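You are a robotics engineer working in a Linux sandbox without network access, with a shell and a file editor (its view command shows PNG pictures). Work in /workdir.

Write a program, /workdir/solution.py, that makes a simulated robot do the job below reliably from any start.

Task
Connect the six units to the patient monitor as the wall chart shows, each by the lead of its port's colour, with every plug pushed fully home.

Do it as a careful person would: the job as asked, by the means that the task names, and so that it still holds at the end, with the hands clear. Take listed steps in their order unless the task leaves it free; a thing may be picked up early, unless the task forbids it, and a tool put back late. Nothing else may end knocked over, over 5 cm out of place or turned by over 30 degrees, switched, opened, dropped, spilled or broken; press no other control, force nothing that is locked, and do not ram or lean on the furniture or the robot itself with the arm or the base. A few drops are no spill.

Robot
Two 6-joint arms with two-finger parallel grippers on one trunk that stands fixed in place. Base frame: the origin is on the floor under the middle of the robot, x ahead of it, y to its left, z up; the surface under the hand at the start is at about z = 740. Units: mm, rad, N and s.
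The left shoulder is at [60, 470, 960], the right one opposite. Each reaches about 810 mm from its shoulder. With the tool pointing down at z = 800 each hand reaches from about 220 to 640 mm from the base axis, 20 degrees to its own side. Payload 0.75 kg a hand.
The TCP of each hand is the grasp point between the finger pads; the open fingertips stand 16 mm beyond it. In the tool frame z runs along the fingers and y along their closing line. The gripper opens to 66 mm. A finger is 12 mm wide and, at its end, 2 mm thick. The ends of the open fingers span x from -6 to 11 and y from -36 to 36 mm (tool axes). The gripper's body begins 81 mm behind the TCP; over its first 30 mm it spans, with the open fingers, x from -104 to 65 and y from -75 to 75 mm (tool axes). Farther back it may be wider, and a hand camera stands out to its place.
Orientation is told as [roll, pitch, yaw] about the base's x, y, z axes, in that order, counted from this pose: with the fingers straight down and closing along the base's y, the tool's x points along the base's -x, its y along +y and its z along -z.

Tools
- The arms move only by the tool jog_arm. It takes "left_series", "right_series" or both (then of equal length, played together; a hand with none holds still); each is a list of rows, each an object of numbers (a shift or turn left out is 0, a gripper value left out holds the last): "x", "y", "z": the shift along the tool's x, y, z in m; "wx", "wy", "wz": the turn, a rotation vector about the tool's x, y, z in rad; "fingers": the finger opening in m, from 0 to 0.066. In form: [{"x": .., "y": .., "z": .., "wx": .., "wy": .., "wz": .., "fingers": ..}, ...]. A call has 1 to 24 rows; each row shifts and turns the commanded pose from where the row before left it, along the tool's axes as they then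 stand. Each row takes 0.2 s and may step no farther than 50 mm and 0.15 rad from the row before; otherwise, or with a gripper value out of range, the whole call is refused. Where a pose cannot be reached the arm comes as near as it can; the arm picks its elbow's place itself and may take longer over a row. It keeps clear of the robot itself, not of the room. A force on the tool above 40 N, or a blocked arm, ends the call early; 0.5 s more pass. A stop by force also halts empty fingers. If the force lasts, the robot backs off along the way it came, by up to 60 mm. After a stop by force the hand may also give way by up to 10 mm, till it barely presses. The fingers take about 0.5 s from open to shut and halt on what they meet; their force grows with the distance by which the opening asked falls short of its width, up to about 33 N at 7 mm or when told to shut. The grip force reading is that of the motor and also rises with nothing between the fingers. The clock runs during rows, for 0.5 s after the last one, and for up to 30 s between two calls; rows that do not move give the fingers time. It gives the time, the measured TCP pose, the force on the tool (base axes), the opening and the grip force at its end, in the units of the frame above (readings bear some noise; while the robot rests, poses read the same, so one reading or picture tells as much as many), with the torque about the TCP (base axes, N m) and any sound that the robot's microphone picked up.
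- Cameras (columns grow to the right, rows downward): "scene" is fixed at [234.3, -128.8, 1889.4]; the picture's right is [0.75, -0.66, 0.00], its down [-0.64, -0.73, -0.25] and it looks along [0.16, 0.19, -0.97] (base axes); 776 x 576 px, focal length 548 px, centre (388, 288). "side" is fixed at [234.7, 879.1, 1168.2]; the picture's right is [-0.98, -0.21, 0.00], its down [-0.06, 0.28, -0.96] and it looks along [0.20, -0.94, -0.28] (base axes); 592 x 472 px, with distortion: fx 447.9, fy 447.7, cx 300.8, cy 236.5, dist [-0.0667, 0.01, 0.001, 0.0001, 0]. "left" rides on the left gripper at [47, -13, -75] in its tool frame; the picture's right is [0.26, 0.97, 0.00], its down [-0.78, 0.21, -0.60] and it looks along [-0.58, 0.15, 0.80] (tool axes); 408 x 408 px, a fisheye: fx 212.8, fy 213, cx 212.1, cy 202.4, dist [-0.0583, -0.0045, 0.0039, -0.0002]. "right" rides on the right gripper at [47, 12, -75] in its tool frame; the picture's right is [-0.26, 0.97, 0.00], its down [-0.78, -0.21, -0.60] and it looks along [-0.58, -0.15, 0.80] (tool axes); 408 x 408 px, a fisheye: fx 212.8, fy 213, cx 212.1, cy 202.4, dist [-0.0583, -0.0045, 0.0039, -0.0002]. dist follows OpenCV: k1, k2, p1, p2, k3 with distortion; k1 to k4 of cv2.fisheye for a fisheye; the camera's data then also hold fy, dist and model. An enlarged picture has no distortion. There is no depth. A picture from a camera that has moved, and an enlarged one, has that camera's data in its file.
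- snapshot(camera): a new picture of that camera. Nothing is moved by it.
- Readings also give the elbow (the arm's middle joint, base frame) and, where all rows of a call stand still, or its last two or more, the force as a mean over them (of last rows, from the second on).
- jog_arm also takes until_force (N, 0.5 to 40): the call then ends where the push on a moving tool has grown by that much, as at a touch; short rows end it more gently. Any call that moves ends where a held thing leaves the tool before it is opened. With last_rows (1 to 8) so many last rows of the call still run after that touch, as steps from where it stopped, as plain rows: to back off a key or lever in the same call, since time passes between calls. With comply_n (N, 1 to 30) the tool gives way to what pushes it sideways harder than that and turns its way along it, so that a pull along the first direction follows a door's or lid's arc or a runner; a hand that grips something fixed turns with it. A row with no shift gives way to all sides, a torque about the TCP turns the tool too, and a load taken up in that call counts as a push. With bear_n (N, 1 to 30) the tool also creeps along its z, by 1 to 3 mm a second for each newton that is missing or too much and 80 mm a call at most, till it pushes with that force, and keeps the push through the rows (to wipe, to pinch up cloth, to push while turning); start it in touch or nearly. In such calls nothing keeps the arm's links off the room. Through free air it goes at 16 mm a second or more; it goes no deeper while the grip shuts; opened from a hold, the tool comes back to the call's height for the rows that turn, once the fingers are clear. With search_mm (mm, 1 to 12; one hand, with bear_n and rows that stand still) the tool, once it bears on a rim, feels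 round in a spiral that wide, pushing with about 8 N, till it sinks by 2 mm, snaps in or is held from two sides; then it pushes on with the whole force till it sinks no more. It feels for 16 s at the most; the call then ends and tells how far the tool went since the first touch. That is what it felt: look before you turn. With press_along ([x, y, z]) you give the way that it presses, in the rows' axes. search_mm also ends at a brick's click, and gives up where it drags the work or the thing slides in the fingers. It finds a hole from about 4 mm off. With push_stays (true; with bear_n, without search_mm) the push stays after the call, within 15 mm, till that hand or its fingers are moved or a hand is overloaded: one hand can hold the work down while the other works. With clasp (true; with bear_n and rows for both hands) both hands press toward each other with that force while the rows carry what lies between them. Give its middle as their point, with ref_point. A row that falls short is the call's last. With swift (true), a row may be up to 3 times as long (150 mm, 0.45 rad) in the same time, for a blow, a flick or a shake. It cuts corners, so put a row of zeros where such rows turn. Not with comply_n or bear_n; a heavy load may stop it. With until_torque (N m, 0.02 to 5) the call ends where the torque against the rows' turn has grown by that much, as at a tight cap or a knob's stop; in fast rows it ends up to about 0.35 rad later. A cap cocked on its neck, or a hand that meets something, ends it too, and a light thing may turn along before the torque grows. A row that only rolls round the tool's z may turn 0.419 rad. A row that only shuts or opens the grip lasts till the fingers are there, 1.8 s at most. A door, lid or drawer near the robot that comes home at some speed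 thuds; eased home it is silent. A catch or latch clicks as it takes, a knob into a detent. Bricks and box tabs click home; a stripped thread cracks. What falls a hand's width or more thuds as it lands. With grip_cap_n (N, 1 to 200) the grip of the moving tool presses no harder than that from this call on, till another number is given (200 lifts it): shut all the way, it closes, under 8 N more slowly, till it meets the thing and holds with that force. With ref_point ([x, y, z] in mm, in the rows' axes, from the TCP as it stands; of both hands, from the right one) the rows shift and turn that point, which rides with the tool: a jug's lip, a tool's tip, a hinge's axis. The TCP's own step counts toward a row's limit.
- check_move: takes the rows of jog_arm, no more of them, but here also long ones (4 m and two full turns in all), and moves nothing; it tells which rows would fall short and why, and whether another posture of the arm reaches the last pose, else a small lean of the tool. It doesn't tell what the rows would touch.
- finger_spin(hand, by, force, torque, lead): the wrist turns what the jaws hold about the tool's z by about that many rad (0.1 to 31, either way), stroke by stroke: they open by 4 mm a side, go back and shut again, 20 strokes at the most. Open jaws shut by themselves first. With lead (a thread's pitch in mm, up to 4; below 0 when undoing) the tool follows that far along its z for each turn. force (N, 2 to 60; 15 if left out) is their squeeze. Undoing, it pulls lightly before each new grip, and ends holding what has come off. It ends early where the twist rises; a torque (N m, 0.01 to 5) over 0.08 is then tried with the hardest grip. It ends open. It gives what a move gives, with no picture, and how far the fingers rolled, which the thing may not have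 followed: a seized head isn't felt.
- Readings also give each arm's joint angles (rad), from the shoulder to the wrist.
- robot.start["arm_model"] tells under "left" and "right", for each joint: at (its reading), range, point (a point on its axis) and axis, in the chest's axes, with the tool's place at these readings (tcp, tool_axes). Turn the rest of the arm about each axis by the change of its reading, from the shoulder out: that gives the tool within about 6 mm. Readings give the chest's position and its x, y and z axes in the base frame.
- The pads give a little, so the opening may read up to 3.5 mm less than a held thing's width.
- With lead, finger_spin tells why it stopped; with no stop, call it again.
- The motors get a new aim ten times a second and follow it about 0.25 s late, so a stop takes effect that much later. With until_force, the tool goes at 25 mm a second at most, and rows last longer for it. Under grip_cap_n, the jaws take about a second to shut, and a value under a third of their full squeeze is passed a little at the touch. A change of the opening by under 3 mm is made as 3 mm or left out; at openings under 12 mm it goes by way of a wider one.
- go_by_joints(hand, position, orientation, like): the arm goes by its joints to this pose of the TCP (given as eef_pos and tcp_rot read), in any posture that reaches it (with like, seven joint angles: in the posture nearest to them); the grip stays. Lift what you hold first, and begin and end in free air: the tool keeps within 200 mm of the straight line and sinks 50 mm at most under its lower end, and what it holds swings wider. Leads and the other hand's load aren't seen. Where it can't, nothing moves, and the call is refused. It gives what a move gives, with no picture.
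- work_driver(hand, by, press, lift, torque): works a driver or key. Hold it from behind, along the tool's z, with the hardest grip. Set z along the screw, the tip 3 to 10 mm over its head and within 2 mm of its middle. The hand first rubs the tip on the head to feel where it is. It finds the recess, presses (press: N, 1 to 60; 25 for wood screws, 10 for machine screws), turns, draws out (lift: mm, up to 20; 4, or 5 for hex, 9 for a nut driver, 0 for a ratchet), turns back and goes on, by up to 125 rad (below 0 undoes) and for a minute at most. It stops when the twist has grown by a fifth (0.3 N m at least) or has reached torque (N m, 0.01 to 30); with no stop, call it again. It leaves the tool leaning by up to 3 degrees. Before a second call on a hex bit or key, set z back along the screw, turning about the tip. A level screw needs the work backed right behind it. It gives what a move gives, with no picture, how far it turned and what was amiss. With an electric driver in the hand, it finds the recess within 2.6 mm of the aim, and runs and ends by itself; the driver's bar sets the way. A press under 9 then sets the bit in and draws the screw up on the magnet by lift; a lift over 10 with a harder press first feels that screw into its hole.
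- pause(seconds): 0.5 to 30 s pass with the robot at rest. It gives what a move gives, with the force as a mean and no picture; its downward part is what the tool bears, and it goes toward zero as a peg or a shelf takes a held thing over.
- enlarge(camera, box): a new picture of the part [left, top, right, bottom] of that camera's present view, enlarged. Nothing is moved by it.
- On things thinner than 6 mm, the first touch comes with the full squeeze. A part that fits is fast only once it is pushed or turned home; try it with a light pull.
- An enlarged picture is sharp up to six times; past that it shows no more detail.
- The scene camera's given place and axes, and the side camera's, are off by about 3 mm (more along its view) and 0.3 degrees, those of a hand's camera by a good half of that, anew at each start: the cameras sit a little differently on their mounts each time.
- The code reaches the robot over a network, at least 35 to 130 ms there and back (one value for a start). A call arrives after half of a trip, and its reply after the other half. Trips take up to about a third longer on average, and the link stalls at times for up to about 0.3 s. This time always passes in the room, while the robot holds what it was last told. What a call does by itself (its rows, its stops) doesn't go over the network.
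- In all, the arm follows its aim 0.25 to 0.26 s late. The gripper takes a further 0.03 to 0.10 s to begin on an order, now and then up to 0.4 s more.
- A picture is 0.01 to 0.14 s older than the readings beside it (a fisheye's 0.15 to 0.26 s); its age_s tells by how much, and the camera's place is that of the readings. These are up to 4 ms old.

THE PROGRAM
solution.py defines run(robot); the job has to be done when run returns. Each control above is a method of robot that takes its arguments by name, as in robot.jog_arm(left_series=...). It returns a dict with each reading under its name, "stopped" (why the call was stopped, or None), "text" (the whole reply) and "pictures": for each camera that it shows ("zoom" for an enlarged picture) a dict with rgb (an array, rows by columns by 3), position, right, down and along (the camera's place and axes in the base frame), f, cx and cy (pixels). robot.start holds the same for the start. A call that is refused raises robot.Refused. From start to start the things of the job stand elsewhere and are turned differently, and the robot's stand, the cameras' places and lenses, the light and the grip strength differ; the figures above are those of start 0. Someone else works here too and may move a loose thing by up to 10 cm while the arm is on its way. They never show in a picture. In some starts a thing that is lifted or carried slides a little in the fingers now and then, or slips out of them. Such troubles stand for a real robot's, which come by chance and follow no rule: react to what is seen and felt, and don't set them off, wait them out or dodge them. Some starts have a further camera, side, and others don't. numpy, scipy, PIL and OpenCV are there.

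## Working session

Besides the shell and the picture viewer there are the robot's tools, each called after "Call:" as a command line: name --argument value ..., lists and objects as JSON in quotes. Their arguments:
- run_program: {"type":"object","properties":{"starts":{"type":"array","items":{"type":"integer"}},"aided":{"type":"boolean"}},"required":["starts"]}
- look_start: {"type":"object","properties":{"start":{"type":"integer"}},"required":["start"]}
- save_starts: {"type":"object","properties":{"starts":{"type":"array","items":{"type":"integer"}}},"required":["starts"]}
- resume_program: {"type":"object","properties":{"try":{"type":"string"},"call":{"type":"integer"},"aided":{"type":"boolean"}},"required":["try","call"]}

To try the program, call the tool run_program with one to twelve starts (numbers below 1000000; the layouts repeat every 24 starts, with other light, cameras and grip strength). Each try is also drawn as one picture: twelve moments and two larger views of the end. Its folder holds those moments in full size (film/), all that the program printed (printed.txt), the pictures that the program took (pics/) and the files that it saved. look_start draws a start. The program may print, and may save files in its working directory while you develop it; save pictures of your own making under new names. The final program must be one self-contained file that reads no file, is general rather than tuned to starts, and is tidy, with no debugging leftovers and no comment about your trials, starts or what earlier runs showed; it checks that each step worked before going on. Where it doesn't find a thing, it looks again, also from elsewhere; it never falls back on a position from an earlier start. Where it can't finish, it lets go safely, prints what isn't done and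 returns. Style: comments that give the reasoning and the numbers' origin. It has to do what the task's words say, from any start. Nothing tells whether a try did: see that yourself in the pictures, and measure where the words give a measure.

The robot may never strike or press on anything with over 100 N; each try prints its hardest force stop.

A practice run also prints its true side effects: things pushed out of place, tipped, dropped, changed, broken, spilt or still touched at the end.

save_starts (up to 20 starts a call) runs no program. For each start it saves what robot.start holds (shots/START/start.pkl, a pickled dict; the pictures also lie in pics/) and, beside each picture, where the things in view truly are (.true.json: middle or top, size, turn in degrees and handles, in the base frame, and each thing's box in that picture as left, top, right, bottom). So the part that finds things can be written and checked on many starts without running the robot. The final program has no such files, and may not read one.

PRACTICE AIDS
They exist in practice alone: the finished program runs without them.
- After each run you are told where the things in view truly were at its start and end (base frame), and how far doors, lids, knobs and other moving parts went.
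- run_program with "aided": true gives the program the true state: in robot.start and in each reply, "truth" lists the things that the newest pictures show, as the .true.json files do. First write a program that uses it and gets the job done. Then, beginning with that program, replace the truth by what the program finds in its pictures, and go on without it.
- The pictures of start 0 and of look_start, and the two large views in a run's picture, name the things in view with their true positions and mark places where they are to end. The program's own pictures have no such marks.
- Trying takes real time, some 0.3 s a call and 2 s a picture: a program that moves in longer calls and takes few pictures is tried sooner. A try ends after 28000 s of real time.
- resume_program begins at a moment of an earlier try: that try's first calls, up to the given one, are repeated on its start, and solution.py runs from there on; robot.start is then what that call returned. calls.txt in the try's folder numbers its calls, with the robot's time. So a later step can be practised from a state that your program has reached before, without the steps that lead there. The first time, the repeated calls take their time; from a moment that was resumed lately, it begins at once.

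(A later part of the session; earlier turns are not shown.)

```bash
cd /workdir && cat src/m3_arm.py src/m4_room.py
```

```text
from m2_vision import *

# ---------------------------------------------------------------- driving an arm
# The joints are springs with friction. Fitted to command minus reading over many postures: the sag for each
# N m of weight, and the play that friction adds either way (a fixed part, and one for each N m), all in rad.
SAG = np.array([0, 2.2, 2., 12, 5, 0]) / 1e3
PLAY = np.array([2., 3.5, 4.5, 3, 3.5, 3.7]) / 1e3
PLAY_PER_TORQUE = np.array([0, 1.25, 1.2, 0, 0, 0]) / 1e3


class Trouble(Exception):
    """A step did not work; the job goes on by another way."""


class Arm:
    """One arm. q and pose are true values: the readings plus the joints' zero errors (offsets)."""

    def __init__(self, robot, hand):
        self.robot, self.hand, self.side = robot, hand, np.sign(SHOULDER[hand][1])
        self.offsets = np.zeros(6)
        self.read(robot.start)
        self.given_mount = self.mount = inv(self.pose) @ camera_pose(robot.start['pictures'][hand])
        self.lens = robot.start['pictures'][hand]
        self.aim = self.readings.copy()  # the command, as joint readings
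        self.slack = np.zeros(6)         # where each joint stands within its play
        self.held = None                 # the pose of a held plug in the tool frame

    @property
    def q(self):
        return self.readings + self.offsets

    @property
    def pose(self):
        return forward(self.hand, self.q)

    def read(self, reply):
        """The pose reading is finer than the joint readings, which only settle the wrist's posture."""
        h = self.hand
        pose = frame(Rotation.from_euler('xyz', reply[h + '_tcp_rot']).as_matrix() @ DOWN, reply[h + '_eef_pos'])
        q = np.array(reply[h + '_joint angles'])[[0, 1, 3, 4, 5, 6]] * SENSE[h]
        scale = np.array([1, 1, 1, 300, 300, 300])
        J = jacobian(h, q) * scale[:, None]
        self.readings = q + np.linalg.solve(J.T @ J + 900 * np.eye(6), J.T @ (scale * offset(forward(h, q), pose)))
        self.opening = reply[h + '_grip_width']
        self.force = np.array(reply.get(h + '_mean force', reply[h + '_ft_force']), float)
        self.reply = reply

    def give(self, q):
        torque = weight_torque(self.hand, q)
        return -SAG * torque, .9 * (PLAY + PLAY_PER_TORQUE * np.abs(torque))

    def send(self, aims, rest=1, fingers=None):
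        """Runs through joint commands as rows, then rests. Fingers close on the way, but open only at its end."""
        aims = list(aims) + [aims[-1] if len(aims) else self.aim] * rest
        while aims:
            # A call that ends with a straight wrist lets its two roll joints wander, so none is cut there.
            count = len(aims) if len(aims) <= 24 else max(range(16, 25), key=lambda n: min(abs(aims[n - 1][4]), .3))
            rows = []
            for aim in aims[:count]:
                step = offset(forward(self.hand, self.aim), forward(self.hand, aim)) / [1e3, 1e3, 1e3, 1, 1, 1]
                rows.append(dict(zip(('x', 'y', 'z', 'wx', 'wy', 'wz'), step.round(7).tolist())))
                play = self.give(aim)[1]
                self.slack, self.aim = np.clip(self.slack + aim - self.aim, -play, play), aim
            if fingers is not None:
                for row in rows[0 if fingers < self.opening else max(0, len(aims) - rest):]:
                    row['fingers'] = fingers / 1e3
            self.move(self.robot.jog_arm, **{self.hand + '_series': rows})
            aims = aims[count:]

    def steps(self, aims, stride):
        """The joint path through aims, cut into rows of at most stride mm and 0.13 rad."""
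        path = [self.aim]
        for aim in aims:
            start = path[-1]
            for n in itertools.count(int(np.abs(aim - start).max() / .2) + 1):
                qs = np.linspace(start, aim, n + 1)
                R, tcp = links(self.hand, qs)[2:]
                if norm(np.diff(tcp, axis=0)).max() < stride and norm(np.diff(R, axis=0)).max() < .1:
                    break
            path += list(qs[1:])
        return path[1:]

    def swing(self, route, stride=44, **options):
        """Goes through free air by straight stretches in joint space."""
        aims, last = [], self.q
        for q in route:
            sag, play = self.give(q)
            aims.append(q - self.offsets + sag + play * np.clip((q - last) / .02, -1, 1))
            last = q
        self.send(self.steps(aims, stride), **options)

    def follow(self, q, poses):
        """Postures along straight lines from the posture q through the poses; None where the arm cannot follow."""
        path = [q]
        for T in poses:
            start = forward(self.hand, path[-1])
            d = offset(start, T)
            n = int(max(norm(d[:3]) / 15, norm(d[3:]) / .08)) + 1
            for i in range(n):
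                path.append(nearest(self.hand, nudge(start, d * (i + 1) / n), path[-1]))
                if path[-1] is None or not self.within(path[-1], .03):
                    return None
        return path[1:]

    def aims_to(self, T):
        """Commands that go straight to T. They keep the present lead over the arm, and take up the play of each
        joint that has to turn back, so that the tool does not drift sideways while that joint sticks."""
        aims, last, slack, path = [], self.q, self.slack, self.follow(self.q, [T])
        if path is None:
            raise Trouble(f'the {self.hand} arm cannot follow a line')
        lead = self.aim - self.q - self.give(self.q)[0] - slack
        for q in path:
            sag, play = self.give(q)
            slack = slack + (play * np.sign(q - last) - slack) * ramp(np.abs(q - last), .0008, .002)
            aims.append(q + lead + sag + slack)
            last = q
        return aims

    def glide(self, T, stride=16, **options):
        self.send(self.steps(self.aims_to(T), stride), **options)

    def creep(self, T):
        """A short move to T. Rows scatter by a millimetre or two; an absolute command hardly does."""
        self.command(self.aims_to(T)[-1])

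    def grip(self, opening):
        self.send([], rest=4, fingers=opening)

    def command(self, aim):
        """Sets the joints' command outright, after which it is known exactly."""
        T, play = forward(self.hand, aim), self.give(aim)[1]
        angles = Rotation.from_matrix(T[:3, :3] @ DOWN).as_euler('xyz')
        self.slack, self.aim = np.clip(self.slack + aim - self.aim, -play, play), aim
        self.move(self.robot.go_by_joints, hand=self.hand, position=T[:3, 3].tolist(), orientation=angles.tolist(),
                  like=np.insert(aim * SENSE[self.hand], 2, 0).tolist())

    def relax(self):
        """Takes the command back to where the arm is, so that it stops pushing and will not spring forward."""
        self.command(self.readings + self.give(self.q)[0])
        self.slack = np.zeros(6)

    def move(self, control, **arguments):
        try:
            self.read(control(**arguments))
        except self.robot.Refused as refusal:
            raise Trouble(f'a move of the {self.hand} arm was refused: {refusal}') from None
        short = any('out of reach' in key for key in self.reply)
        if self.reply['stopped'] or short or np.abs(self.aim - self.readings).max() > .6:
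            self.aim = self.readings.copy()
            raise Trouble(f'the {self.hand} arm was stopped: {self.reply["stopped"] or "out of reach"}')

    def within(self, q, margin=.1):
        readings = q - self.offsets
        return ((readings > LOW + margin) & (readings < HIGH - margin)).all(-1) & (np.abs(q[..., 4]) < 1.85)

    def postures(self, T):
        options = (wrap(q - self.offsets) + self.offsets for q in postures(self.hand, T))
        return [q for q in options if self.within(q)]

    def view(self, point=None, radius=40):
        """The whole fisheye picture, or an enlarged one of radius mm round a point."""
        if point is None:
            return View(self.robot.snapshot(camera=self.hand)['pictures'][self.hand], self)
        # The enlargement is a flat picture that takes in all of the box, so the box is found from its corners.
        lens = View(self.lens, self)
        middle = apply(inv(lens.pose), point)
        reach = radius * norm(middle) / middle[2]
        corners = middle + reach * np.array([[-1, -1, 0], [-1, 1, 0], [1, -1, 0], [1, 1, 0]])
        corners = lens.project(apply(lens.pose, corners))
        width = int(lens.size.min())
        half = int(np.clip(np.abs(corners - corners.mean(0)).mean(), width / 12, width / 4))
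        u, v = np.clip(corners.mean(0), half + width / 9, width * 8 / 9 - half).astype(int).tolist()
        reply = self.robot.enlarge(camera=self.hand, box=[u - half, v - half, u + half, v + half])
        return View(reply['pictures']['zoom'], self)


class Push:
    """A straight push: takes a frame of the tool (its nose) along the x axis of the frame line."""
    SOFTNESS = np.array([14., 3, 4, 14, 6, 14]) / 1e3  # rad that each joint gives to a N m
    WAIST_LEAD = .095                                  # at 0.12 rad the robot takes the arm for blocked

    def __init__(self, arm, nose, line):
        self.arm, self.nose, self.line = arm, nose, line
        self.lead = arm.aim - arm.q

    @property
    def point(self):
        return (self.arm.pose @ self.nose)[:3, 3]

    @property
    def tip(self):
        return apply(inv(self.line), self.point)

    def pose(self, depth):
        return along(self.line, depth) @ inv(self.nose)

    def posture(self, depth):
        q = nearest(self.arm.hand, self.pose(depth), self.arm.q)
        if q is None:
            raise Trouble(f'the {self.arm.hand} arm cannot reach so far')
        return q

    def line_up(self, gaps):
        """In even steps forward the joints' friction stays the same, and the lead that it takes can be learnt."""
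        self.arm.glide(self.pose(-gaps[0]))
        self.arm.creep(self.pose(-gaps[1]))
        self.lead = self.arm.aim - self.arm.q
        for gap in gaps[2:]:
            self.arm.command(self.posture(-gap) + self.lead)
            self.lead += .5 * (self.arm.aim - self.arm.q - self.lead)
            note('   gap', gap, self.tip.round(1))  # DEV

    def step(self, length, force, slant=0.):
        """Goes on by length, pressing with force (and slant times as much to the left); gives the way made.

        The waist is twenty times softer than the arm is along its reach, so a command straight ahead would press
        away from the shoulder. Each joint is therefore led by what it gives under the force. What the waist may
        not take of it is made up along the reach.
        """
        depth, point = self.tip[0], self.point
        points, axes, _, _ = links(self.arm.hand, self.arm.q)
        give = self.SOFTNESS[:, None] * np.cross(axes, point - points) * force / 1e3
        outward = (point - points[0]) * [1, 1, 0]
        straight, reaching = give @ self.line[:3, :3] @ [1, slant, 0], give @ outward / (outward @ self.line[:3, 0])
        share = self.WAIST_LEAD / max(abs(straight[0]), self.WAIST_LEAD)
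        self.arm.command(self.posture(depth + length) + self.lead + share * straight + (1 - share) * reaching)
        note('   push', length, force, eul(inv(self.line) @ self.arm.pose @ self.nose).round(1), (self.arm.force @ self.line[:3, :3]).round(), '%.2f' % share, self.arm.opening, *extra(self.arm.reply))  # DEV
        return self.tip[0] - depth

    def withdraw(self, length):
        self.arm.relax()
        self.arm.glide(self.pose(self.tip[0] - length))
from m3_arm import *

# ---------------------------------------------------------------- keeping clear
def box(T, low, high, margin):
    """An obstacle: the box from low to high in the frame T, to be cleared by margin."""
    low, high = np.array(low, float), np.array(high, float)
    return inv(along(T, *(low + high) / 2)), (high - low) / 2, margin


def shell(low, high, spacing=24):
    """Points on the faces of a box."""
    grid = np.array(list(itertools.product(*(np.linspace(a, b, int((b - a) / spacing) + 2) for a, b in zip(low, high)))))
    return grid[(np.isclose(grid, low) | np.isclose(grid, high)).any(1)]


# The hand in the tool frame, from side views of it: sections through a finger (z, the two ends in x, thickness),
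# and the finger rail, the motor, the camera, and the housing that stands out on the other side.
FINGER_SECTIONS = np.array([[16, 0, 10, 2], [0, -5, 13, 7], [-18, -11, 17, 13], [-37, -17, 23, 20], [-54, -25, 33, 35],
                            [-80, -25, 27, 42]], float)
HAND_POINTS = np.vstack([shell([-25, -58, -100], [25, 58, -62]), shell([-32, -35, -150], [32, 35, -100]),
                         shell([44, -25, -90], [68, 25, -70]),
                         [[x, y, z] for y in (-22, 0, 22) for x, z in ((-102, -96), (-111, -117), (-75, -138), (-66, -112),
                                                                      (-84, -104), (-93, -128), (-48, -120))]])
ARM_RADIUS = 36.


def hand_points(opening):
    z = np.r_[16:-37:-9, -45, -54, -67, -80]
    near, far, thick = (np.interp(-z, -FINGER_SECTIONS[:, 0], column) for column in FINGER_SECTIONS[:, 1:].T)
    fingers = [np.c_[x, side * (opening / 2 + y), z] for x in (near, far) for y in (0 * thick, thick) for side in (-1, 1)]
    return np.vstack(fingers + [HAND_POINTS])


def clearance(arm, qs, boxes, opening, held=None, share=1):
    """For each posture, how many mm the arm (and a held plug's points) keeps beyond a share of the boxes' margins."""
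    joints, _, R, tcp = links(arm.hand, np.atleast_2d(qs))
    local = hand_points(opening) if held is None else np.vstack([hand_points(opening), held])
    hand = local @ R.transpose(0, 2, 1) + tcp[:, None]
    elbow, wrist = joints[:, 2:3], joints[:, 3:4]
    limbs = np.hstack([elbow + np.linspace(0, 1, 8)[:, None] * (wrist - elbow), wrist + 35 * R[:, None, :, 2]])
    points = np.hstack([hand, limbs])
    radii = np.r_[np.zeros(len(local)), np.full(limbs.shape[1], ARM_RADIUS)]
    # The hand must also stay off its own upper arm.
    upper = elbow - SHOULDER[arm.hand]
    lever = hand - SHOULDER[arm.hand]
    foot = np.clip((lever * upper).sum(-1) / (UPPER @ UPPER), 0, 1)
    least = norm(lever - foot[..., None] * upper).min(1) - 75
    middle = (points.min((0, 1)) + points.max((0, 1))) / 2
    extent = np.ptp(points, axis=(0, 1)) / 2 + ARM_RADIUS
    for into, half, margin in boxes:
        if (np.abs(apply(into, middle)) - np.abs(into[:3, :3]) @ extent - half).max() < margin + 30:
            beyond = np.abs(apply(into, points)) - half
            distance = norm(np.maximum(beyond, 0)) + np.minimum(beyond.max(-1), 0)
            least = np.minimum(least, (distance - radii).min(1) - share * margin)
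    return np.minimum(least, 30)


def plan(start, goal, free, rng, tries=150):
    """A joint path from start to goal whose postures all pass free(); None if none is found.

    Two random trees grow towards each other (RRT-connect); the path is then straightened.
    """
    def open_way(a, b):
        qs = np.linspace(a, b, int(norm((b - a) * [3, 3, 3, 1, 1.5, 1]) / .07) + 2)[1:]
        return free(qs[::-4]).all() and free(qs).all()

    if open_way(start, goal):
        return [goal]
    trees = [[start]], [[goal]]
    for i in range(tries):
        grown, other = trees[i % 2], trees[1 - i % 2]
        # Raising the arm is what mostly helps, so the samples lean that way.
        aim = start + rng.uniform(-.1, 1.1) * (goal - start) + rng.normal([0, -.3, -.05, 0, 0, 0], [.2, .25, .25, .4, .4, .4])
        branch = min(grown, key=lambda path: norm(path[-1] - aim))
        aim = branch[-1] + (aim - branch[-1]) * min(1, rng.uniform(.2, 1.5) / norm(aim - branch[-1]))
        if not open_way(branch[-1], aim):
            continue
        grown.append(branch + [aim])
        for rest in sorted(other, key=lambda path: norm(path[-1] - aim))[:2]:
            if open_way(aim, rest[-1]):
                path = (grown[-1] + rest[::-1])[::-1 if i % 2 else 1]
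                route, at = [], 0
                while at < len(path) - 1:
                    at = next(k for k in range(len(path) - 1, at, -1) if k == at + 1 or open_way(path[at], path[k]))
                    route.append(path[at])
                return route
    return None


# ---------------------------------------------------------------- calibration
class Calibration:
    """Finds the joints' zero errors, the cameras' mounts, the table's height and the devices' places together.

    The readings are degrees off, but by constant errors of the joints. Every sighting of an upright device
    whose port lies at a known height constrains these errors, and a least-squares fit over all sightings
    leaves about 0.5 mm.
    """
    # Doubt before any sighting: waist, shoulder, elbow and the three wrist joints, then the camera's mount.
    ARM_DOUBT = np.array([.03, .012, .012, .08, .05, .08, 2.5, 2.5, 2.5, .004, .004, .004])

    def __init__(self, arms):
        self.arms, self.sightings, self.devices, self.table = arms, [], {}, TABLE
        self.cov = spread(*np.tile(self.ARM_DOUBT, len(arms)), 2.)

    def slopes(self, name, arm, q):
        """How the device's pose as seen from posture q changes with each unknown."""
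        T, tool = self.devices[name], forward(arm.hand, q)
        first = 12 * len(self.arms)
        a, d = 12 * self.arms.index(arm), first + 1 + 3 * list(self.devices).index(name)
        J = np.zeros((6, first + 1 + 3 * len(self.devices)))
        J[:, a:a + 6] = -adjoint(inv(T) @ tool) @ jacobian(arm.hand, q)
        J[:, a + 6:a + 12] = -adjoint(inv(T) @ tool @ arm.mount)
        J[2, first] = J[0, d] = J[1, d + 1] = J[5, d + 2] = 1
        return J

    def doubt(self, name, arm, q):
        J = self.slopes(name, arm, q)
        return J @ self.cov @ J.T

    def add(self, name, fit):
        self.sightings.append((name, fit.view, inv(fit.view.pose) @ fit.pose, *fit.evidence()))
        self.devices.setdefault(name, fit.pose)
        first, count = 12 * len(self.arms), len(self.devices)
        prior = np.r_[np.tile(self.ARM_DOUBT, len(self.arms)), 2., np.tile([300, 300, 1], count)] ** -2.
        for _ in range(4):
            for key, T in self.devices.items():
                self.devices[key] = upright([*T[:2, 3], self.table + PORT_HEIGHT], yaw_of(T))
            known = np.concatenate([np.r_[arm.offsets, offset(arm.given_mount, arm.mount)] for arm in self.arms])
            H, g = np.diag(prior), -prior * np.r_[known, self.table - TABLE, np.zeros(3 * count)]
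            for key, view, seen, info, pull in self.sightings:
                view.place()
                J = self.slopes(key, view.arm, view.readings + view.arm.offsets)
                miss = offset(seen, inv(view.pose) @ self.devices[key])
                H, g = H + J.T @ info @ J, g + J.T @ (pull - info @ miss)
            step = np.linalg.solve(H, g)
            for arm, change in zip(self.arms, step[:first].reshape(-1, 12)):
                arm.offsets, arm.mount = arm.offsets + change[:6], nudge(arm.mount, change[6:])
            self.table += step[first]
            for key, (x, y, yaw) in zip(list(self.devices), step[first + 1:].reshape(-1, 3)):
                self.devices[key] = nudge(self.devices[key], np.array([x, y, step[first], 0, 0, yaw]))
        self.cov = np.linalg.inv(H)
```

```bash
cd /workdir && cat src/m5_scene.py src/m6_ways.py
```

```text
from m4_room import *

# ---------------------------------------------------------------- the bench
STAND = box(np.eye(4), [-400, -610, 0], [182, 610, 834], 8)  # the slab that carries the arms
OPEN = 66.
UNIT_PLACES = np.r_[-120:100:3.], np.r_[-620:-140:3., 140:620:3.]  # where units are looked for, beside the monitor
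DEPTH, HALF_WIDTH = 110., 34.  # of a unit
PARK = np.array([0., -.45, 1.75, 0., 1.5, 0.])               # drawn back, clear of the bench and of the other arm


def label(name):
    return name if name == 'monitor' else name + ' unit'


def sight_pose(arm, eye, target, towards, roll):
    """The tool pose that puts the camera at eye and the target in the direction towards (tool axes)."""
    line = unit(target - eye)
    level = unit(np.cross([0, 0, 1], line))
    R = turn(roll * line) @ Rotation.align_vectors([line, level], [unit(towards), [0, 1, 0]], [1e4, 1])[0].as_matrix()
    return frame(R, eye - R @ arm.mount[:3, 3])


class Bench:
    """What is known of the monitor and the units, and moves that keep clear of them."""

    def __init__(self, robot):
        self.arms = [Arm(robot, hand) for hand in SHOULDER]
        self.calibration = Calibration(self.arms)
        self.devices = self.calibration.devices
        self.rng = np.random.default_rng(1)
        self.busy = None  # the arm that is out over the bench

    @property
    def table(self):
        return self.calibration.table

    def obstacles(self, margin):
        boxes = [STAND, box(np.eye(4), [-100, -900, 0], [1200, 900, self.table - 4], margin)]
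        if 'monitor' not in self.devices:
            return boxes + [box(np.eye(4), [440, -900, 0], [1200, 900, 960], margin)]
        monitor = self.devices['monitor']
        boxes += [box(monitor, [0, -121, -40], [112, 121, 172], margin), box(monitor, [130, -900, -40], [400, 900, 900], 0)]
        if all(colour in self.devices for colour in COLOURS):
            return boxes + [box(self.devices[colour], [0, -35, -40], [112, 35, 112], margin) for colour in COLOURS]
        return boxes + [box(monitor, [-50, -700, -40], [200, 700, 112], margin)]

    def hidden(self, view, P):
        """Whether a device stands between the camera and the points."""
        covered = np.zeros(P.shape[:-1], bool)
        for name, T in self.devices.items():
            centre, half = ([57, 0, 65], [55, 120, 105]) if name == 'monitor' else ([57, 0, 10], [55, 34, 50])
            covered |= crosses_box(apply(inv(T), view.eye), apply(inv(T), P), centre, half) < 1
        return covered

    def free(self, arm, margin, ends=(), opening=None, held=None, leeway=0.):
        """A test of postures. The margin shrinks towards the ends of a move, which may lie close to things; a move
        that begins in touch with something may go no deeper."""
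        boxes, opening, tcps = self.obstacles(margin), opening or arm.opening, [links(arm.hand, q)[3] for q in ends]
        if ends:
            leeway = max(leeway, 1 - clearance(arm, ends[0], boxes, opening, held, 0)[0])

        def test(qs):
            share = np.min([np.ones(len(qs))] + [norm(links(arm.hand, qs)[3] - tcp) / 150 for tcp in tcps], 0)
            return arm.within(qs, .03) & (clearance(arm, qs, boxes, opening, held, share) > -leeway)
        return test

    def travel(self, arm, q, margin=25, opening=None):
        self.use(arm)
        for margin in (margin, margin / 3):
            route = plan(arm.q, q, self.free(arm, margin, [arm.q, q], min(arm.opening, opening or OPEN)), self.rng)
            if route:
                return arm.swing(route, rest=3, fingers=opening)
        raise Trouble(f'no free way for the {arm.hand} arm')

    def use(self, arm):
        """One arm at a time is out over the bench."""
        if self.busy not in (None, arm):
            self.travel(self.busy, PARK)
        self.busy = arm

    def arms_for(self, point):
        """The arm on the point's side first; near the middle, the one that is out already."""
        return sorted(self.arms, key=lambda arm: -arm.side * point[1] - 200 * (arm is self.busy))

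    def viewpoints(self, arm, target, low, high, count, margin, roll=.3):
        """Postures from which the camera, somewhere in the box low to high, sees the target past the fingers."""
        options = []
        for _ in range(count):
            towards = np.array([5, 0, 16]) - arm.mount[:3, 3] + self.rng.uniform([0, -12, 0], [18, 12, 0])
            T = sight_pose(arm, self.rng.uniform(low, high), target, towards, self.rng.uniform(-roll, roll))
            options += [q for q in arm.postures(T) if abs(q[4]) > .25]
        options = np.reshape(options, (-1, 6))
        return options[self.free(arm, margin, opening=OPEN)(options)] if len(options) else options

    def calibrate(self, arm, wanted=7):
        """Sights the monitor from the postures that tell most about the arm's errors."""
        count = 0
        for _ in range(2 * wanted):
            if count < 2:
                target = apply(self.devices['monitor'], [0, 0, 50]) if self.devices else np.array([520., 0, 820])
                options = self.viewpoints(arm, target, [170, -120, 960], [260, 120, 1060], 20, 70)
                q = min(options, key=lambda q: norm(q - arm.q) - 3 * np.sign(q[4]))
            else:
                monitor = self.devices['monitor']
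                target = apply(monitor, [0, 0, 55])
                options = self.viewpoints(arm, target, target + [-330, -230, 30], target + [-170, 230, 220], 80, 50, 1.)
                precision = np.linalg.inv(spread(.7, .7, .7, .003, .003, .003))
                q = max(options, key=lambda q: np.linalg.slogdet(
                    np.eye(6) + precision @ self.calibration.doubt('monitor', arm, q))[1] - .1 * norm(q - arm.q))
            self.travel(arm, q, 45)
            view = arm.view(target, 170 if count == 0 else 135)
            guess = find_row(view, self.table + PORT_HEIGHT)
            if guess is None:
                note('no row')  # DEV
                continue
            fit = Fit(view, guess, spread(8, 4, 4, .07, .07, .07), device_model('monitor'))
            note(arm.hand, q, fit.hits, '%.2f' % fit.share, eul(fit.pose))  # DEV
            if fit.share > .7 and fit.hits > 200:
                self.calibration.add('monitor', fit)
                note('     ', np.degrees(arm.offsets), eul(self.devices['monitor']), self.table)  # DEV
                count += 1
                if count == wanted:
                    return
        if count < 4:
            raise Trouble('the monitor was not found')

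    def face(self, target, low, high):
        """Turns a camera on a target, by the nearest free posture that has it in a box relative to the target."""
        for count, arm in itertools.product((30, 200), self.arms_for(target)):
            options = self.viewpoints(arm, target, target + low, target + high, count, 30)
            if len(options):
                self.travel(arm, min(options, key=lambda q: norm(q - arm.q) - 3 * np.sign(q[4])), opening=OPEN)
                return arm
        raise Trouble('the cameras find no place to look from')

    def find_units(self, side):
        """Looks along one side of the monitor, further views following only while a unit is missing."""
        monitor = self.devices['monitor']
        for y, x in ((240, -250), (370, -250), (170, -170), (300, -170), (450, -220), (540, -250), (280, -300)):
            if sum((T[1, 3] - monitor[1, 3]) * side > 100 for T in self.devices.values()) == 3:
                return
            target = apply(monitor, [-15, side * y, 0])
            view = self.face(target, [x - 30, -60, 150], [x + 30, 60, 200]).view(target, 125)
            for colour in COLOURS:
                guess = None if colour in self.devices else find_plate(view, monitor, colour, *UNIT_PLACES)
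                if guess is not None:
                    fit = Fit(view, guess, spread(3, 3, 1, .004, .004, .2), device_model(colour))
                    note(colour, fit.hits, eul(inv(monitor) @ fit.pose))  # DEV
                    if fit.share > .7 and fit.hits > 55:
                        self.calibration.add(colour, fit)

    def port(self, colour, name):
        return along(self.devices[name], 0, ROW[colour] if name == 'monitor' else 0)

    def sight(self, view, colour, name, reach, hidden=None):
        """Whether the view shows a device's plate within reach of where it was; if so, the device is placed anew."""
        found = find_plate(view, self.port(colour, name), colour, np.r_[-reach:reach:3.], np.r_[-reach:reach:1.5])
        for port in [self.port(colour, name)][:name == 'monitor'] + [found][:found is not None]:
            guess = port @ inv(self.port(colour, name)) @ self.devices[name]
            for yaw in (.01, .06, .2) if name == 'monitor' else (.08, .3):
                fit = Fit(view, guess, spread(4, 2.5, 1, .003, .003, yaw), device_model(name), hidden)
                note('port', name, fit.hits, '%.2f' % fit.share, eul(inv(self.devices[name]) @ fit.pose))  # DEV
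                if fit.hits > 40 and fit.share > .62:
                    self.devices[name] = level(fit.pose)
                    return True
        return False

    def find_device(self, colour, name, hidden=None):
        """Looks for a device where it was, then more widely and from elsewhere."""
        target = self.port(colour, name)[:3, 3]
        for reach, back, side in ((45, 150, 0), (120, 230, 0), (120, 200, 90), (120, 200, -90)):
            view = self.face(target, [-back - 40, side - 35, 150], [-back, side + 35, 200]).view(target, reach + 20)
            if self.sight(view, colour, name, reach, hidden):
                return view
        raise Trouble(f'the {colour} port of the {label(name)} was not found')

    def slack(self, name):
        """How far a unit stands before the rail. All devices are equally deep, and the monitor stands against it."""
        rear = apply(inv(self.devices['monitor']) @ self.devices[name], lattice([DEPTH], (-HALF_WIDTH, HALF_WIDTH), [0]))
        return DEPTH - rear[:, 0].max()

    def fingertips_before(self, line, opening):
        """Brings a hand's fingertips before a device's face, ready to push along a line."""
        options = []
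        for (rank, arm), tilt in itertools.product(enumerate(self.arms_for(line[:3, 3])), np.radians([45, 55, 35])):
            nose = frame((turn([0, -tilt, 0]) @ DOWN).T, [0, 0, 15.5])  # between the fingertips' front corners
            for q in arm.postures(along(line, -30) @ inv(nose)):
                path = arm.follow(q, [along(line, -8) @ inv(nose)])
                if path and self.free(arm, 3, opening=opening)(np.array(path)).all():
                    cost = norm(q - arm.q) + 25 * max(0, .4 - abs(q[4])) + 8 * abs(tilt - np.pi / 4) + 4 * rank
                    options.append((cost + 20 * (not arm.follow(q, [along(line, 45) @ inv(nose)])), arm, nose, q))
        if not options:
            raise Trouble('a device that stands off the rail cannot be reached')
        _, arm, nose, q = min(options, key=lambda option: option[0])
        self.travel(arm, q, opening=opening)
        push = Push(arm, nose, line)
        push.line_up((16, 9, 2))
        return push

    def back_up_monitor(self):
        """Slides the monitor against the rail: pushed at an outer port it turns away at 14 N, and a plug takes up to
        25. Its ends are pushed by turns; each push brings the other end forward by a third as much."""
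        ahead = np.median([yaw_of(T) for T in self.devices.values()])
        side = 1 if yaw_of(self.devices['monitor']) > ahead else -1
        for count in range(7):
            line = along(self.devices['monitor'], 0, 72 * side)
            push, force = self.fingertips_before(line, 18), 11
            while force < 21 and norm(push.arm.force) < 30 and push.tip[0] < 35:
                made = push.step(2, force)
                force += 3 if made < 1.5 else -1.5 * (made > 5)  # at speed it would strike the rail
            made = max(0, push.tip[0])
            note('backed monitor', push.tip.round(1))  # DEV
            push.withdraw(40)
            if made > 2:  # it turns about a point some 135 mm from the push
                self.devices['monitor'] = along(line @ upright([made, 0, 0], -side * made / 135), 0, -72 * side)
                self.find_device('blue', 'monitor')
            if count and made < 6:
                return
            side = -side

    def back_up(self, colour):
        """Slides a unit straight back until the rail holds it: it gives way to 2 N."""
        push = self.fingertips_before(self.devices[colour], 30)
        while push.tip[0] < 130 and (push.step(8, 3) > 3 or push.step(2.5, 7) > 1.2):
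            pass
        self.devices[colour] = along(push.line, max(0, push.tip[0] - 1))
        note('backed', colour, push.tip, 'slack %.0f' % self.slack(colour))  # DEV
        push.withdraw(40)
from m5_scene import *

# ---------------------------------------------------------------- finding plugs, and ways to move them
RELEASE_OPENING = 28.  # clear of the neighbours on the monitor, 36 mm away
STANDOFF = 55.         # from this high over a plug the camera sees it clear of the fingers
GAP = 25.              # between tip and device while the port is sighted
Way = collections.namedtuple('Way', 'arm grip q spot')  # q: the posture over the plug; spot: where to lay it, if at all


def fingertips(opening):
    return lattice((0, 10), (-opening / 2 - 2, opening / 2 + 2), [15.5])


def underside(plug):
    return plug[2, 3] - np.abs(plug[2, :3]) @ (BODY - 2) - 2


class Grip(collections.namedtuple('Grip', 'tilt flipped across clear')):
    """The hand leans back by tilt degrees, towards the cable or (flipped) the tip, and is rolled against the plug by
    across degrees. The fingertips stay clear mm over the table."""

    @property
    def width(self):
        return 2 * (np.abs(turn([np.radians(self.across), 0, 0])[1]) @ (BODY - 2) + 2)

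    def leaning(self, plug):
        return rolled(plug, np.radians(self.across))

    def opening(self, plug):
        """9 mm to spare on each side is still clear of a twin 46 mm away. A hand that leans aside opens less, as its
        lower finger meets the table."""
        return self.width + (18 if abs(self.leaning(plug)[2, 1]) < .12 and self.clear < 4 else 9)

    def pose(self, plug, table):
        """The middle of the pads on the middle of the body, as far down on it as the table allows."""
        leaning, tips = self.leaning(plug), fingertips(self.opening(plug))
        R = Rotation.from_euler('yz', [-self.tilt, 180 * self.flipped], degrees=True).as_matrix() @ DOWN
        tool = leaning @ frame(R, [-.8 - (R @ [5, 0, 8])[0], 0, 1 - BODY[2] - (tips @ R.T)[:, 2].min()])
        lowest = min(table, underside(plug)) + self.clear - 4.5 * abs(leaning[2, 1])  # that finger rises as it shuts
        return shifted(tool, max(0, lowest - apply(tool, tips)[:, 2].min()) * leaning[:3, 2] / leaning[2, 2])


def acrosses(colour, plug):
    """How to roll the hand against a plug: square to it if the hand then leans by 30 degrees at most, else over its
    corners."""
    roll = np.degrees(roll_of(plug))
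    square = [across for across in ((0, 90, -90) if colour in ROUND else [0]) if abs(roll + across) <= 30]
    if square and abs(roll + square[0]) < 12:
        return square
    return square + [np.clip(roll, -most, most) - roll for most in ([0] if colour in ROUND else (30, 15, 0))
                     if most < abs(roll)]


def plugging_grips(colour, plug, name):
    """The hand stands 104 mm out towards the tall monitor, so it must lean back by 43 degrees there; from 48 degrees
    on its camera would touch the table. The units are low and allow a steeper hand."""
    return [Grip(tilt, False, across, 1) for across in acrosses(colour, plug)
            for tilt in ([45] if name == 'monitor' else (45, 35, 25))]


def shifting_grips(colour, plug, clear):
    """Any grip will do for laying a plug elsewhere. Those that lean aside reach plugs close to the robot's stand."""
    first = acrosses(colour, plug)[0]
    leans = ([(tilt, across) for across in acrosses(colour, plug) for tilt in (20, 0, 45, -25)]
             + [(tilt, first + side * more) for more in (12, 20, 28) for side in (-1, 1) for tilt in (0, 30)])
    return [Grip(tilt, flipped, across, clear) for tilt, across in leans for flipped in (False, True)
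            if abs(np.degrees(roll_of(plug)) + across) < 33]


def squared(held, most):
    """A held plug's frame, rolled towards the pads until it is at most so many rad off them."""
    angle = np.arctan(held[1, 2] / held[1, 1])
    return rolled(held, angle - np.clip(angle, -most, most))


def for_port(colour, held):
    return squared(held, 0 if colour in ROUND else np.pi)


def plug_points(colour):
    return np.array([[BODY[0] + TIP[colour], 0, 0], [BODY[0], 9, -7], [BODY[0], -9, -7], [-BODY[0] - RELIEF, 0, -3]])


class Leads(Bench):
    """What is known of the plugs, and the ways in which they can be moved."""

    def __init__(self, robot):
        super().__init__(robot)
        self.home = set()   # (colour, device) of the plugs that are in
        self.survey = None  # the latest whole picture of the table
        self.loose = {colour: [] for colour in COLOURS}  # each lead's loose plugs, as last seen

    def seats(self, colour=None):
        """Poses of the plugs that are in."""
        return [along(self.port(*key), -BODY[0]) for key in sorted(self.home) if colour in (None, key[0])]

    def obstacles(self, margin):
        return super().obstacles(margin) + [box(T, [-30, -9, -7], BODY, min(margin, 12)) for T in self.seats()]

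    def floor(self):
        """The monitor's frame, at the height of a lying plug's middle."""
        return upright([*self.devices['monitor'][:2, 3], self.table + BODY[2]], yaw_of(self.devices['monitor']))

    def behind_seats(self, view, P):
        covered = np.zeros(P.shape[:-1], bool)
        for T in self.seats():
            covered |= crosses_box(apply(inv(T), view.eye), apply(inv(T), P), [0, 0, 0], BODY + 2) < 1
        return covered

    def off_table(self, view, P):
        """Points that cannot show a loose plug: behind a device or a plug that is in, beyond the devices, past the
        table's ends, or under the robot's stand."""
        x, y, _ = np.moveaxis(apply(inv(self.floor()), P), -1, 0)
        return (self.hidden(view, P) | self.behind_seats(view, P) | (x > 40) | (np.abs(y) > 538)
                | (crosses_box(apply(STAND[0], view.eye), apply(STAND[0], P), [0, 0, 0], STAND[1]) < 1))

    def overlook(self, y):
        self.survey = self.face(apply(self.floor(), [-60, np.clip(y, -450, 450), 0]), [-180, -40, 300], [-120, 40, 360]).view()

    def spot_plugs(self, colour, fits):
        """Adds to fits the plugs that the survey hints at and an enlargement bears out, and takes the best of them
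        for the lead's loose plugs. Gives how many of these are still missing or in doubt."""
        def sure():
            return [fit.pose for fit in fits if fit.share > .84]

        def new(T, others, gap):
            return len(others) < wanted and all(norm((T - other)[:2, 3]) > gap for other in others)

        wanted = 2 - len(self.seats(colour))
        middle = apply(self.floor(), [-190, apply(inv(self.floor()), self.survey.eye)[1], 0])
        for hint in find_plugs(self.survey, colour, middle, 300, self.off_table):
            if new(hint, sure(), 25):
                view = self.busy.view(hint[:3, 3], 75)
                for guess in find_plugs(view, colour, hint[:3, 3], 105, self.off_table)[:3]:
                    if new(guess, sure(), 15):
                        fit = fit_loose(view, colour, guess, self.off_table)
                        note('  fit', colour, fit.hits, '%.2f' % fit.share, eul(fit.pose).round().astype(int).tolist())  # DEV
                        if fit.share > .7 and fit.hits > 55 and new(fit.pose, sure(), 15):
                            fits.append(fit)
        plugs = []
        for fit in sorted(fits, key=lambda fit: -fit.share):
            plugs += [fit.pose] * new(fit.pose, plugs, 15)
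        self.loose[colour] = plugs or self.loose[colour]
        return wanted - len(sure())

    def locate(self, colour):
        """The lead's loose plugs; they are looked for where they were last seen, then all along the table."""
        floor, fits = self.floor(), []
        expected = np.mean([(inv(floor) @ T)[1, 3] for T in self.loose[colour] or [self.devices[colour]]])
        for count, y in enumerate([expected] + sorted((-420, -250, -80, 80, 250, 420), key=lambda y: abs(y - expected))):
            self.overlook(y)
            if not self.spot_plugs(colour, fits) or count >= 2 and any(fit.share > .84 for fit in fits):
                break
        if not fits:
            raise Trouble(f'no loose {colour} plug was found')
        return self.loose[colour]

    def grasps(self, plug, grips):
        """(way, the plug in the tool frame) wherever the open hand can go down on the plug."""
        plug = raised(plug, max(0, self.table - underside(plug)))
        for grip, arm in itertools.product(grips, self.arms):
            tool = grip.pose(plug, self.table)
            for q in arm.postures(tool):
                free = self.free(arm, 0, opening=grip.opening(plug))
                path = abs(q[4]) > .15 and free(q[None])[0] and arm.follow(q, [raised(tool, STANDOFF)])
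                if path and free(np.array(path)).all():
                    yield Way(arm, grip, path[-1], None), inv(tool) @ plug

    def carry_path(self, arm, colour, q, held, goal, onward, leeway=0.):
        """Postures that take a held plug level and low to goal, from where it can go on to onward; or None.

        The straight way comes first, then ways that swing out over the open table or turn early or late. None of
        them takes the plug farther from its other end, if that is in, than the two ends of the way do.
        """
        ends = arm.postures(onward[-1] @ inv(held))
        room = self.free(arm, 0, opening=RELEASE_OPENING, leeway=leeway)
        if not ends or not room(np.array(ends)).any():
            return None
        start, back = forward(arm.hand, q) @ held, -self.floor()[:3, 0]
        angle, points = wrap(yaw_of(goal) - yaw_of(start)), apply(held, plug_points(colour))
        angles = [angle, angle - 2 * np.pi * np.sign(angle)][:1 + int(abs(angle) > 2.6)]
        for angle, (away, up, share) in itertools.product(angles, ((0, 0, .5), (45, 10, .5), (45, 10, .9), (45, 10, .1),
                                                                   (0, 70, .5), (100, 30, .5))):
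            via = upright((start + goal)[:3, 3] / 2 + away * back + [0, 0, up], yaw_of(start) + share * angle)
            if any(norm(via[:3, 3] - T[:3, 3]) > max(180, *norm(np.array([start, goal])[:, :3, 3] - T[:3, 3])) + 10
                   for T in self.seats(colour)) or max(share, 1 - share) * abs(angle) > 3:
                continue
            path = arm.follow(q, [via @ inv(held), goal @ inv(held)])
            rest = path and arm.follow(path[-1], [T @ inv(held) for T in onward])
            if (rest and min(abs(q[4]) for q in rest) > (.12 if leeway else .2) and room(np.array(rest)).all()
                    and self.free(arm, 15, [q, path[-1]], 2 * BODY[1], points, leeway)(np.array(path)).all()):
                return path

    def approach(self, arm, held, colour, name):
        """For carry_path: the plug's pose for the look at a port, and its poses from there until it is in. For the
        look it is held so high that the camera sees the plate below it, and a little aside, as its cable is."""
        held = for_port(colour, held)
        port, reach, eye = self.port(colour, name), BODY[0] + TIP[colour], apply(inv(held), arm.mount[:3, 3])
        rise = PLATE[1] / 2 + 5 + BODY[2] + (eye[2] + BODY[2]) * (BODY[0] + reach + GAP) / max(40, -eye[0] - BODY[0])
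        return (held, along(port, -reach - GAP, -6 * np.sign(eye[1]), min(rise, 95)),
                [along(port, -reach - GAP), along(port, -BODY[0])])

    def landing(self, held, spot):
        """For carry_path: the poses that set a plug down on a spot, with plug and fingertips just off the table."""
        carried = squared(held, .4)
        tool = spot @ inv(carried)
        lowest = min(underside(tool @ held), apply(tool, fingertips(RELEASE_OPENING))[:, 2].min())
        spot = raised(spot, self.table + 1.5 - lowest)
        return carried, raised(spot, 35), [spot]

    def way_in(self, colour, plug, name):
        """The best way that takes a plug to a port in one go; or None."""
        options = []
        for way, held in self.grasps(plug, plugging_grips(colour, plug, name)):
            path = self.carry_path(way.arm, colour, way.q, *self.approach(way.arm, held, colour, name))
            if path:
                # Short ways are best, a square grip, and a well bent wrist at both ends, where the hand must be exact.
                cost = (np.abs(np.diff([way.q] + path, axis=0)).sum() + 15 * max(0, .45 - abs(way.q[4]))
                        + 25 * max(0, .45 - abs(path[-1][4])) - .05 * way.grip.tilt + 2 * (way.q[4] < 0)
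                        + 5 * acrosses(colour, plug).index(way.grip.across))
                options.append((cost, way))
        return min(options, key=lambda option: option[0], default=(0, None))[1]

    def clutter(self, colour, spots):
        """The part of the table round each spot that other leads cover, or that the last look did not show."""
        P = np.array([apply(T, lattice(np.r_[-25:36:3], np.r_[-24:25:3], [-3])) for T in spots])
        uv = self.survey.project(P)
        rgb = self.survey.sample(uv, self.survey.rgb)
        covered = np.max([likeness(rgb, other) * (.3 if other == colour else 1) for other in HUE], 0)
        covered += ramp(rgb.max(-1) / np.median(rgb.max(-1)), .6, .42) * pale(rgb) * (.3 if colour == 'black' else 1)
        return np.where(self.survey.inside(uv) & ~self.survey.behind_fingers(uv), covered, .05).mean(1)

    def spots(self, colour, plug, name):
        """Places on the open table from which the plug can go into the port; bare and near ones first."""
        floor, port = self.floor(), self.port(colour, name)[:3, 3]
        y = np.clip(apply(inv(floor), plug[:3, 3])[1], -400, 400)
        spots = [floor @ upright([x, y + more, 0], yaw) for x in np.r_[-100:-261:-32] for more in np.r_[-210:211:30]
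                 for yaw in np.radians(np.r_[-90:91:30]) if abs(y + more) < 430]
        for seat in self.seats(colour):  # the lead is known to span its two ports, and to reach to where it is
            span = max(170, norm(seat[:3, 3] - port), norm((seat - plug)[:3, 3]) - 20)
            spots = [T for T in spots if norm((T - seat)[:3, 3]) < span]
        twins = [T for T in self.loose[colour] if norm((T - plug)[:3, 3]) > 15]
        costs = 2500 * self.clutter(colour, spots) + [
            norm((T - plug)[:2, 3]) + .5 * norm(T[:3, 3] - port) + 40 * abs(wrap(yaw_of(T) - yaw_of(plug)))
            + 20 * abs(wrap(yaw_of(T) - yaw_of(floor))) + sum(10 * max(0, 50 - norm((T - twin)[:3, 3])) for twin in twins)
            for T in spots]
        for i in np.argsort(costs):
            # The stiff cable may shift and turn the plug as it is let go.
            if all(self.way_in(colour, spots[i] @ upright([0, 10 * side, 0], .25 * side), name) for side in (-1, 1)):
                yield spots[i]

    def way_round(self, colour, plug, name, clear):
        """A way to a better spot, for a plug that cannot go into its port from where it lies; or None."""
        grasps = list(itertools.islice(self.grasps(plug, shifting_grips(colour, plug, clear)), 12))
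        for spot in itertools.islice(self.spots(colour, plug, name), 25 if grasps else 0):
            for way, held in grasps:
                if self.carry_path(way.arm, colour, way.q, *self.landing(held, spot)):
                    return way._replace(spot=spot)
        return None
```

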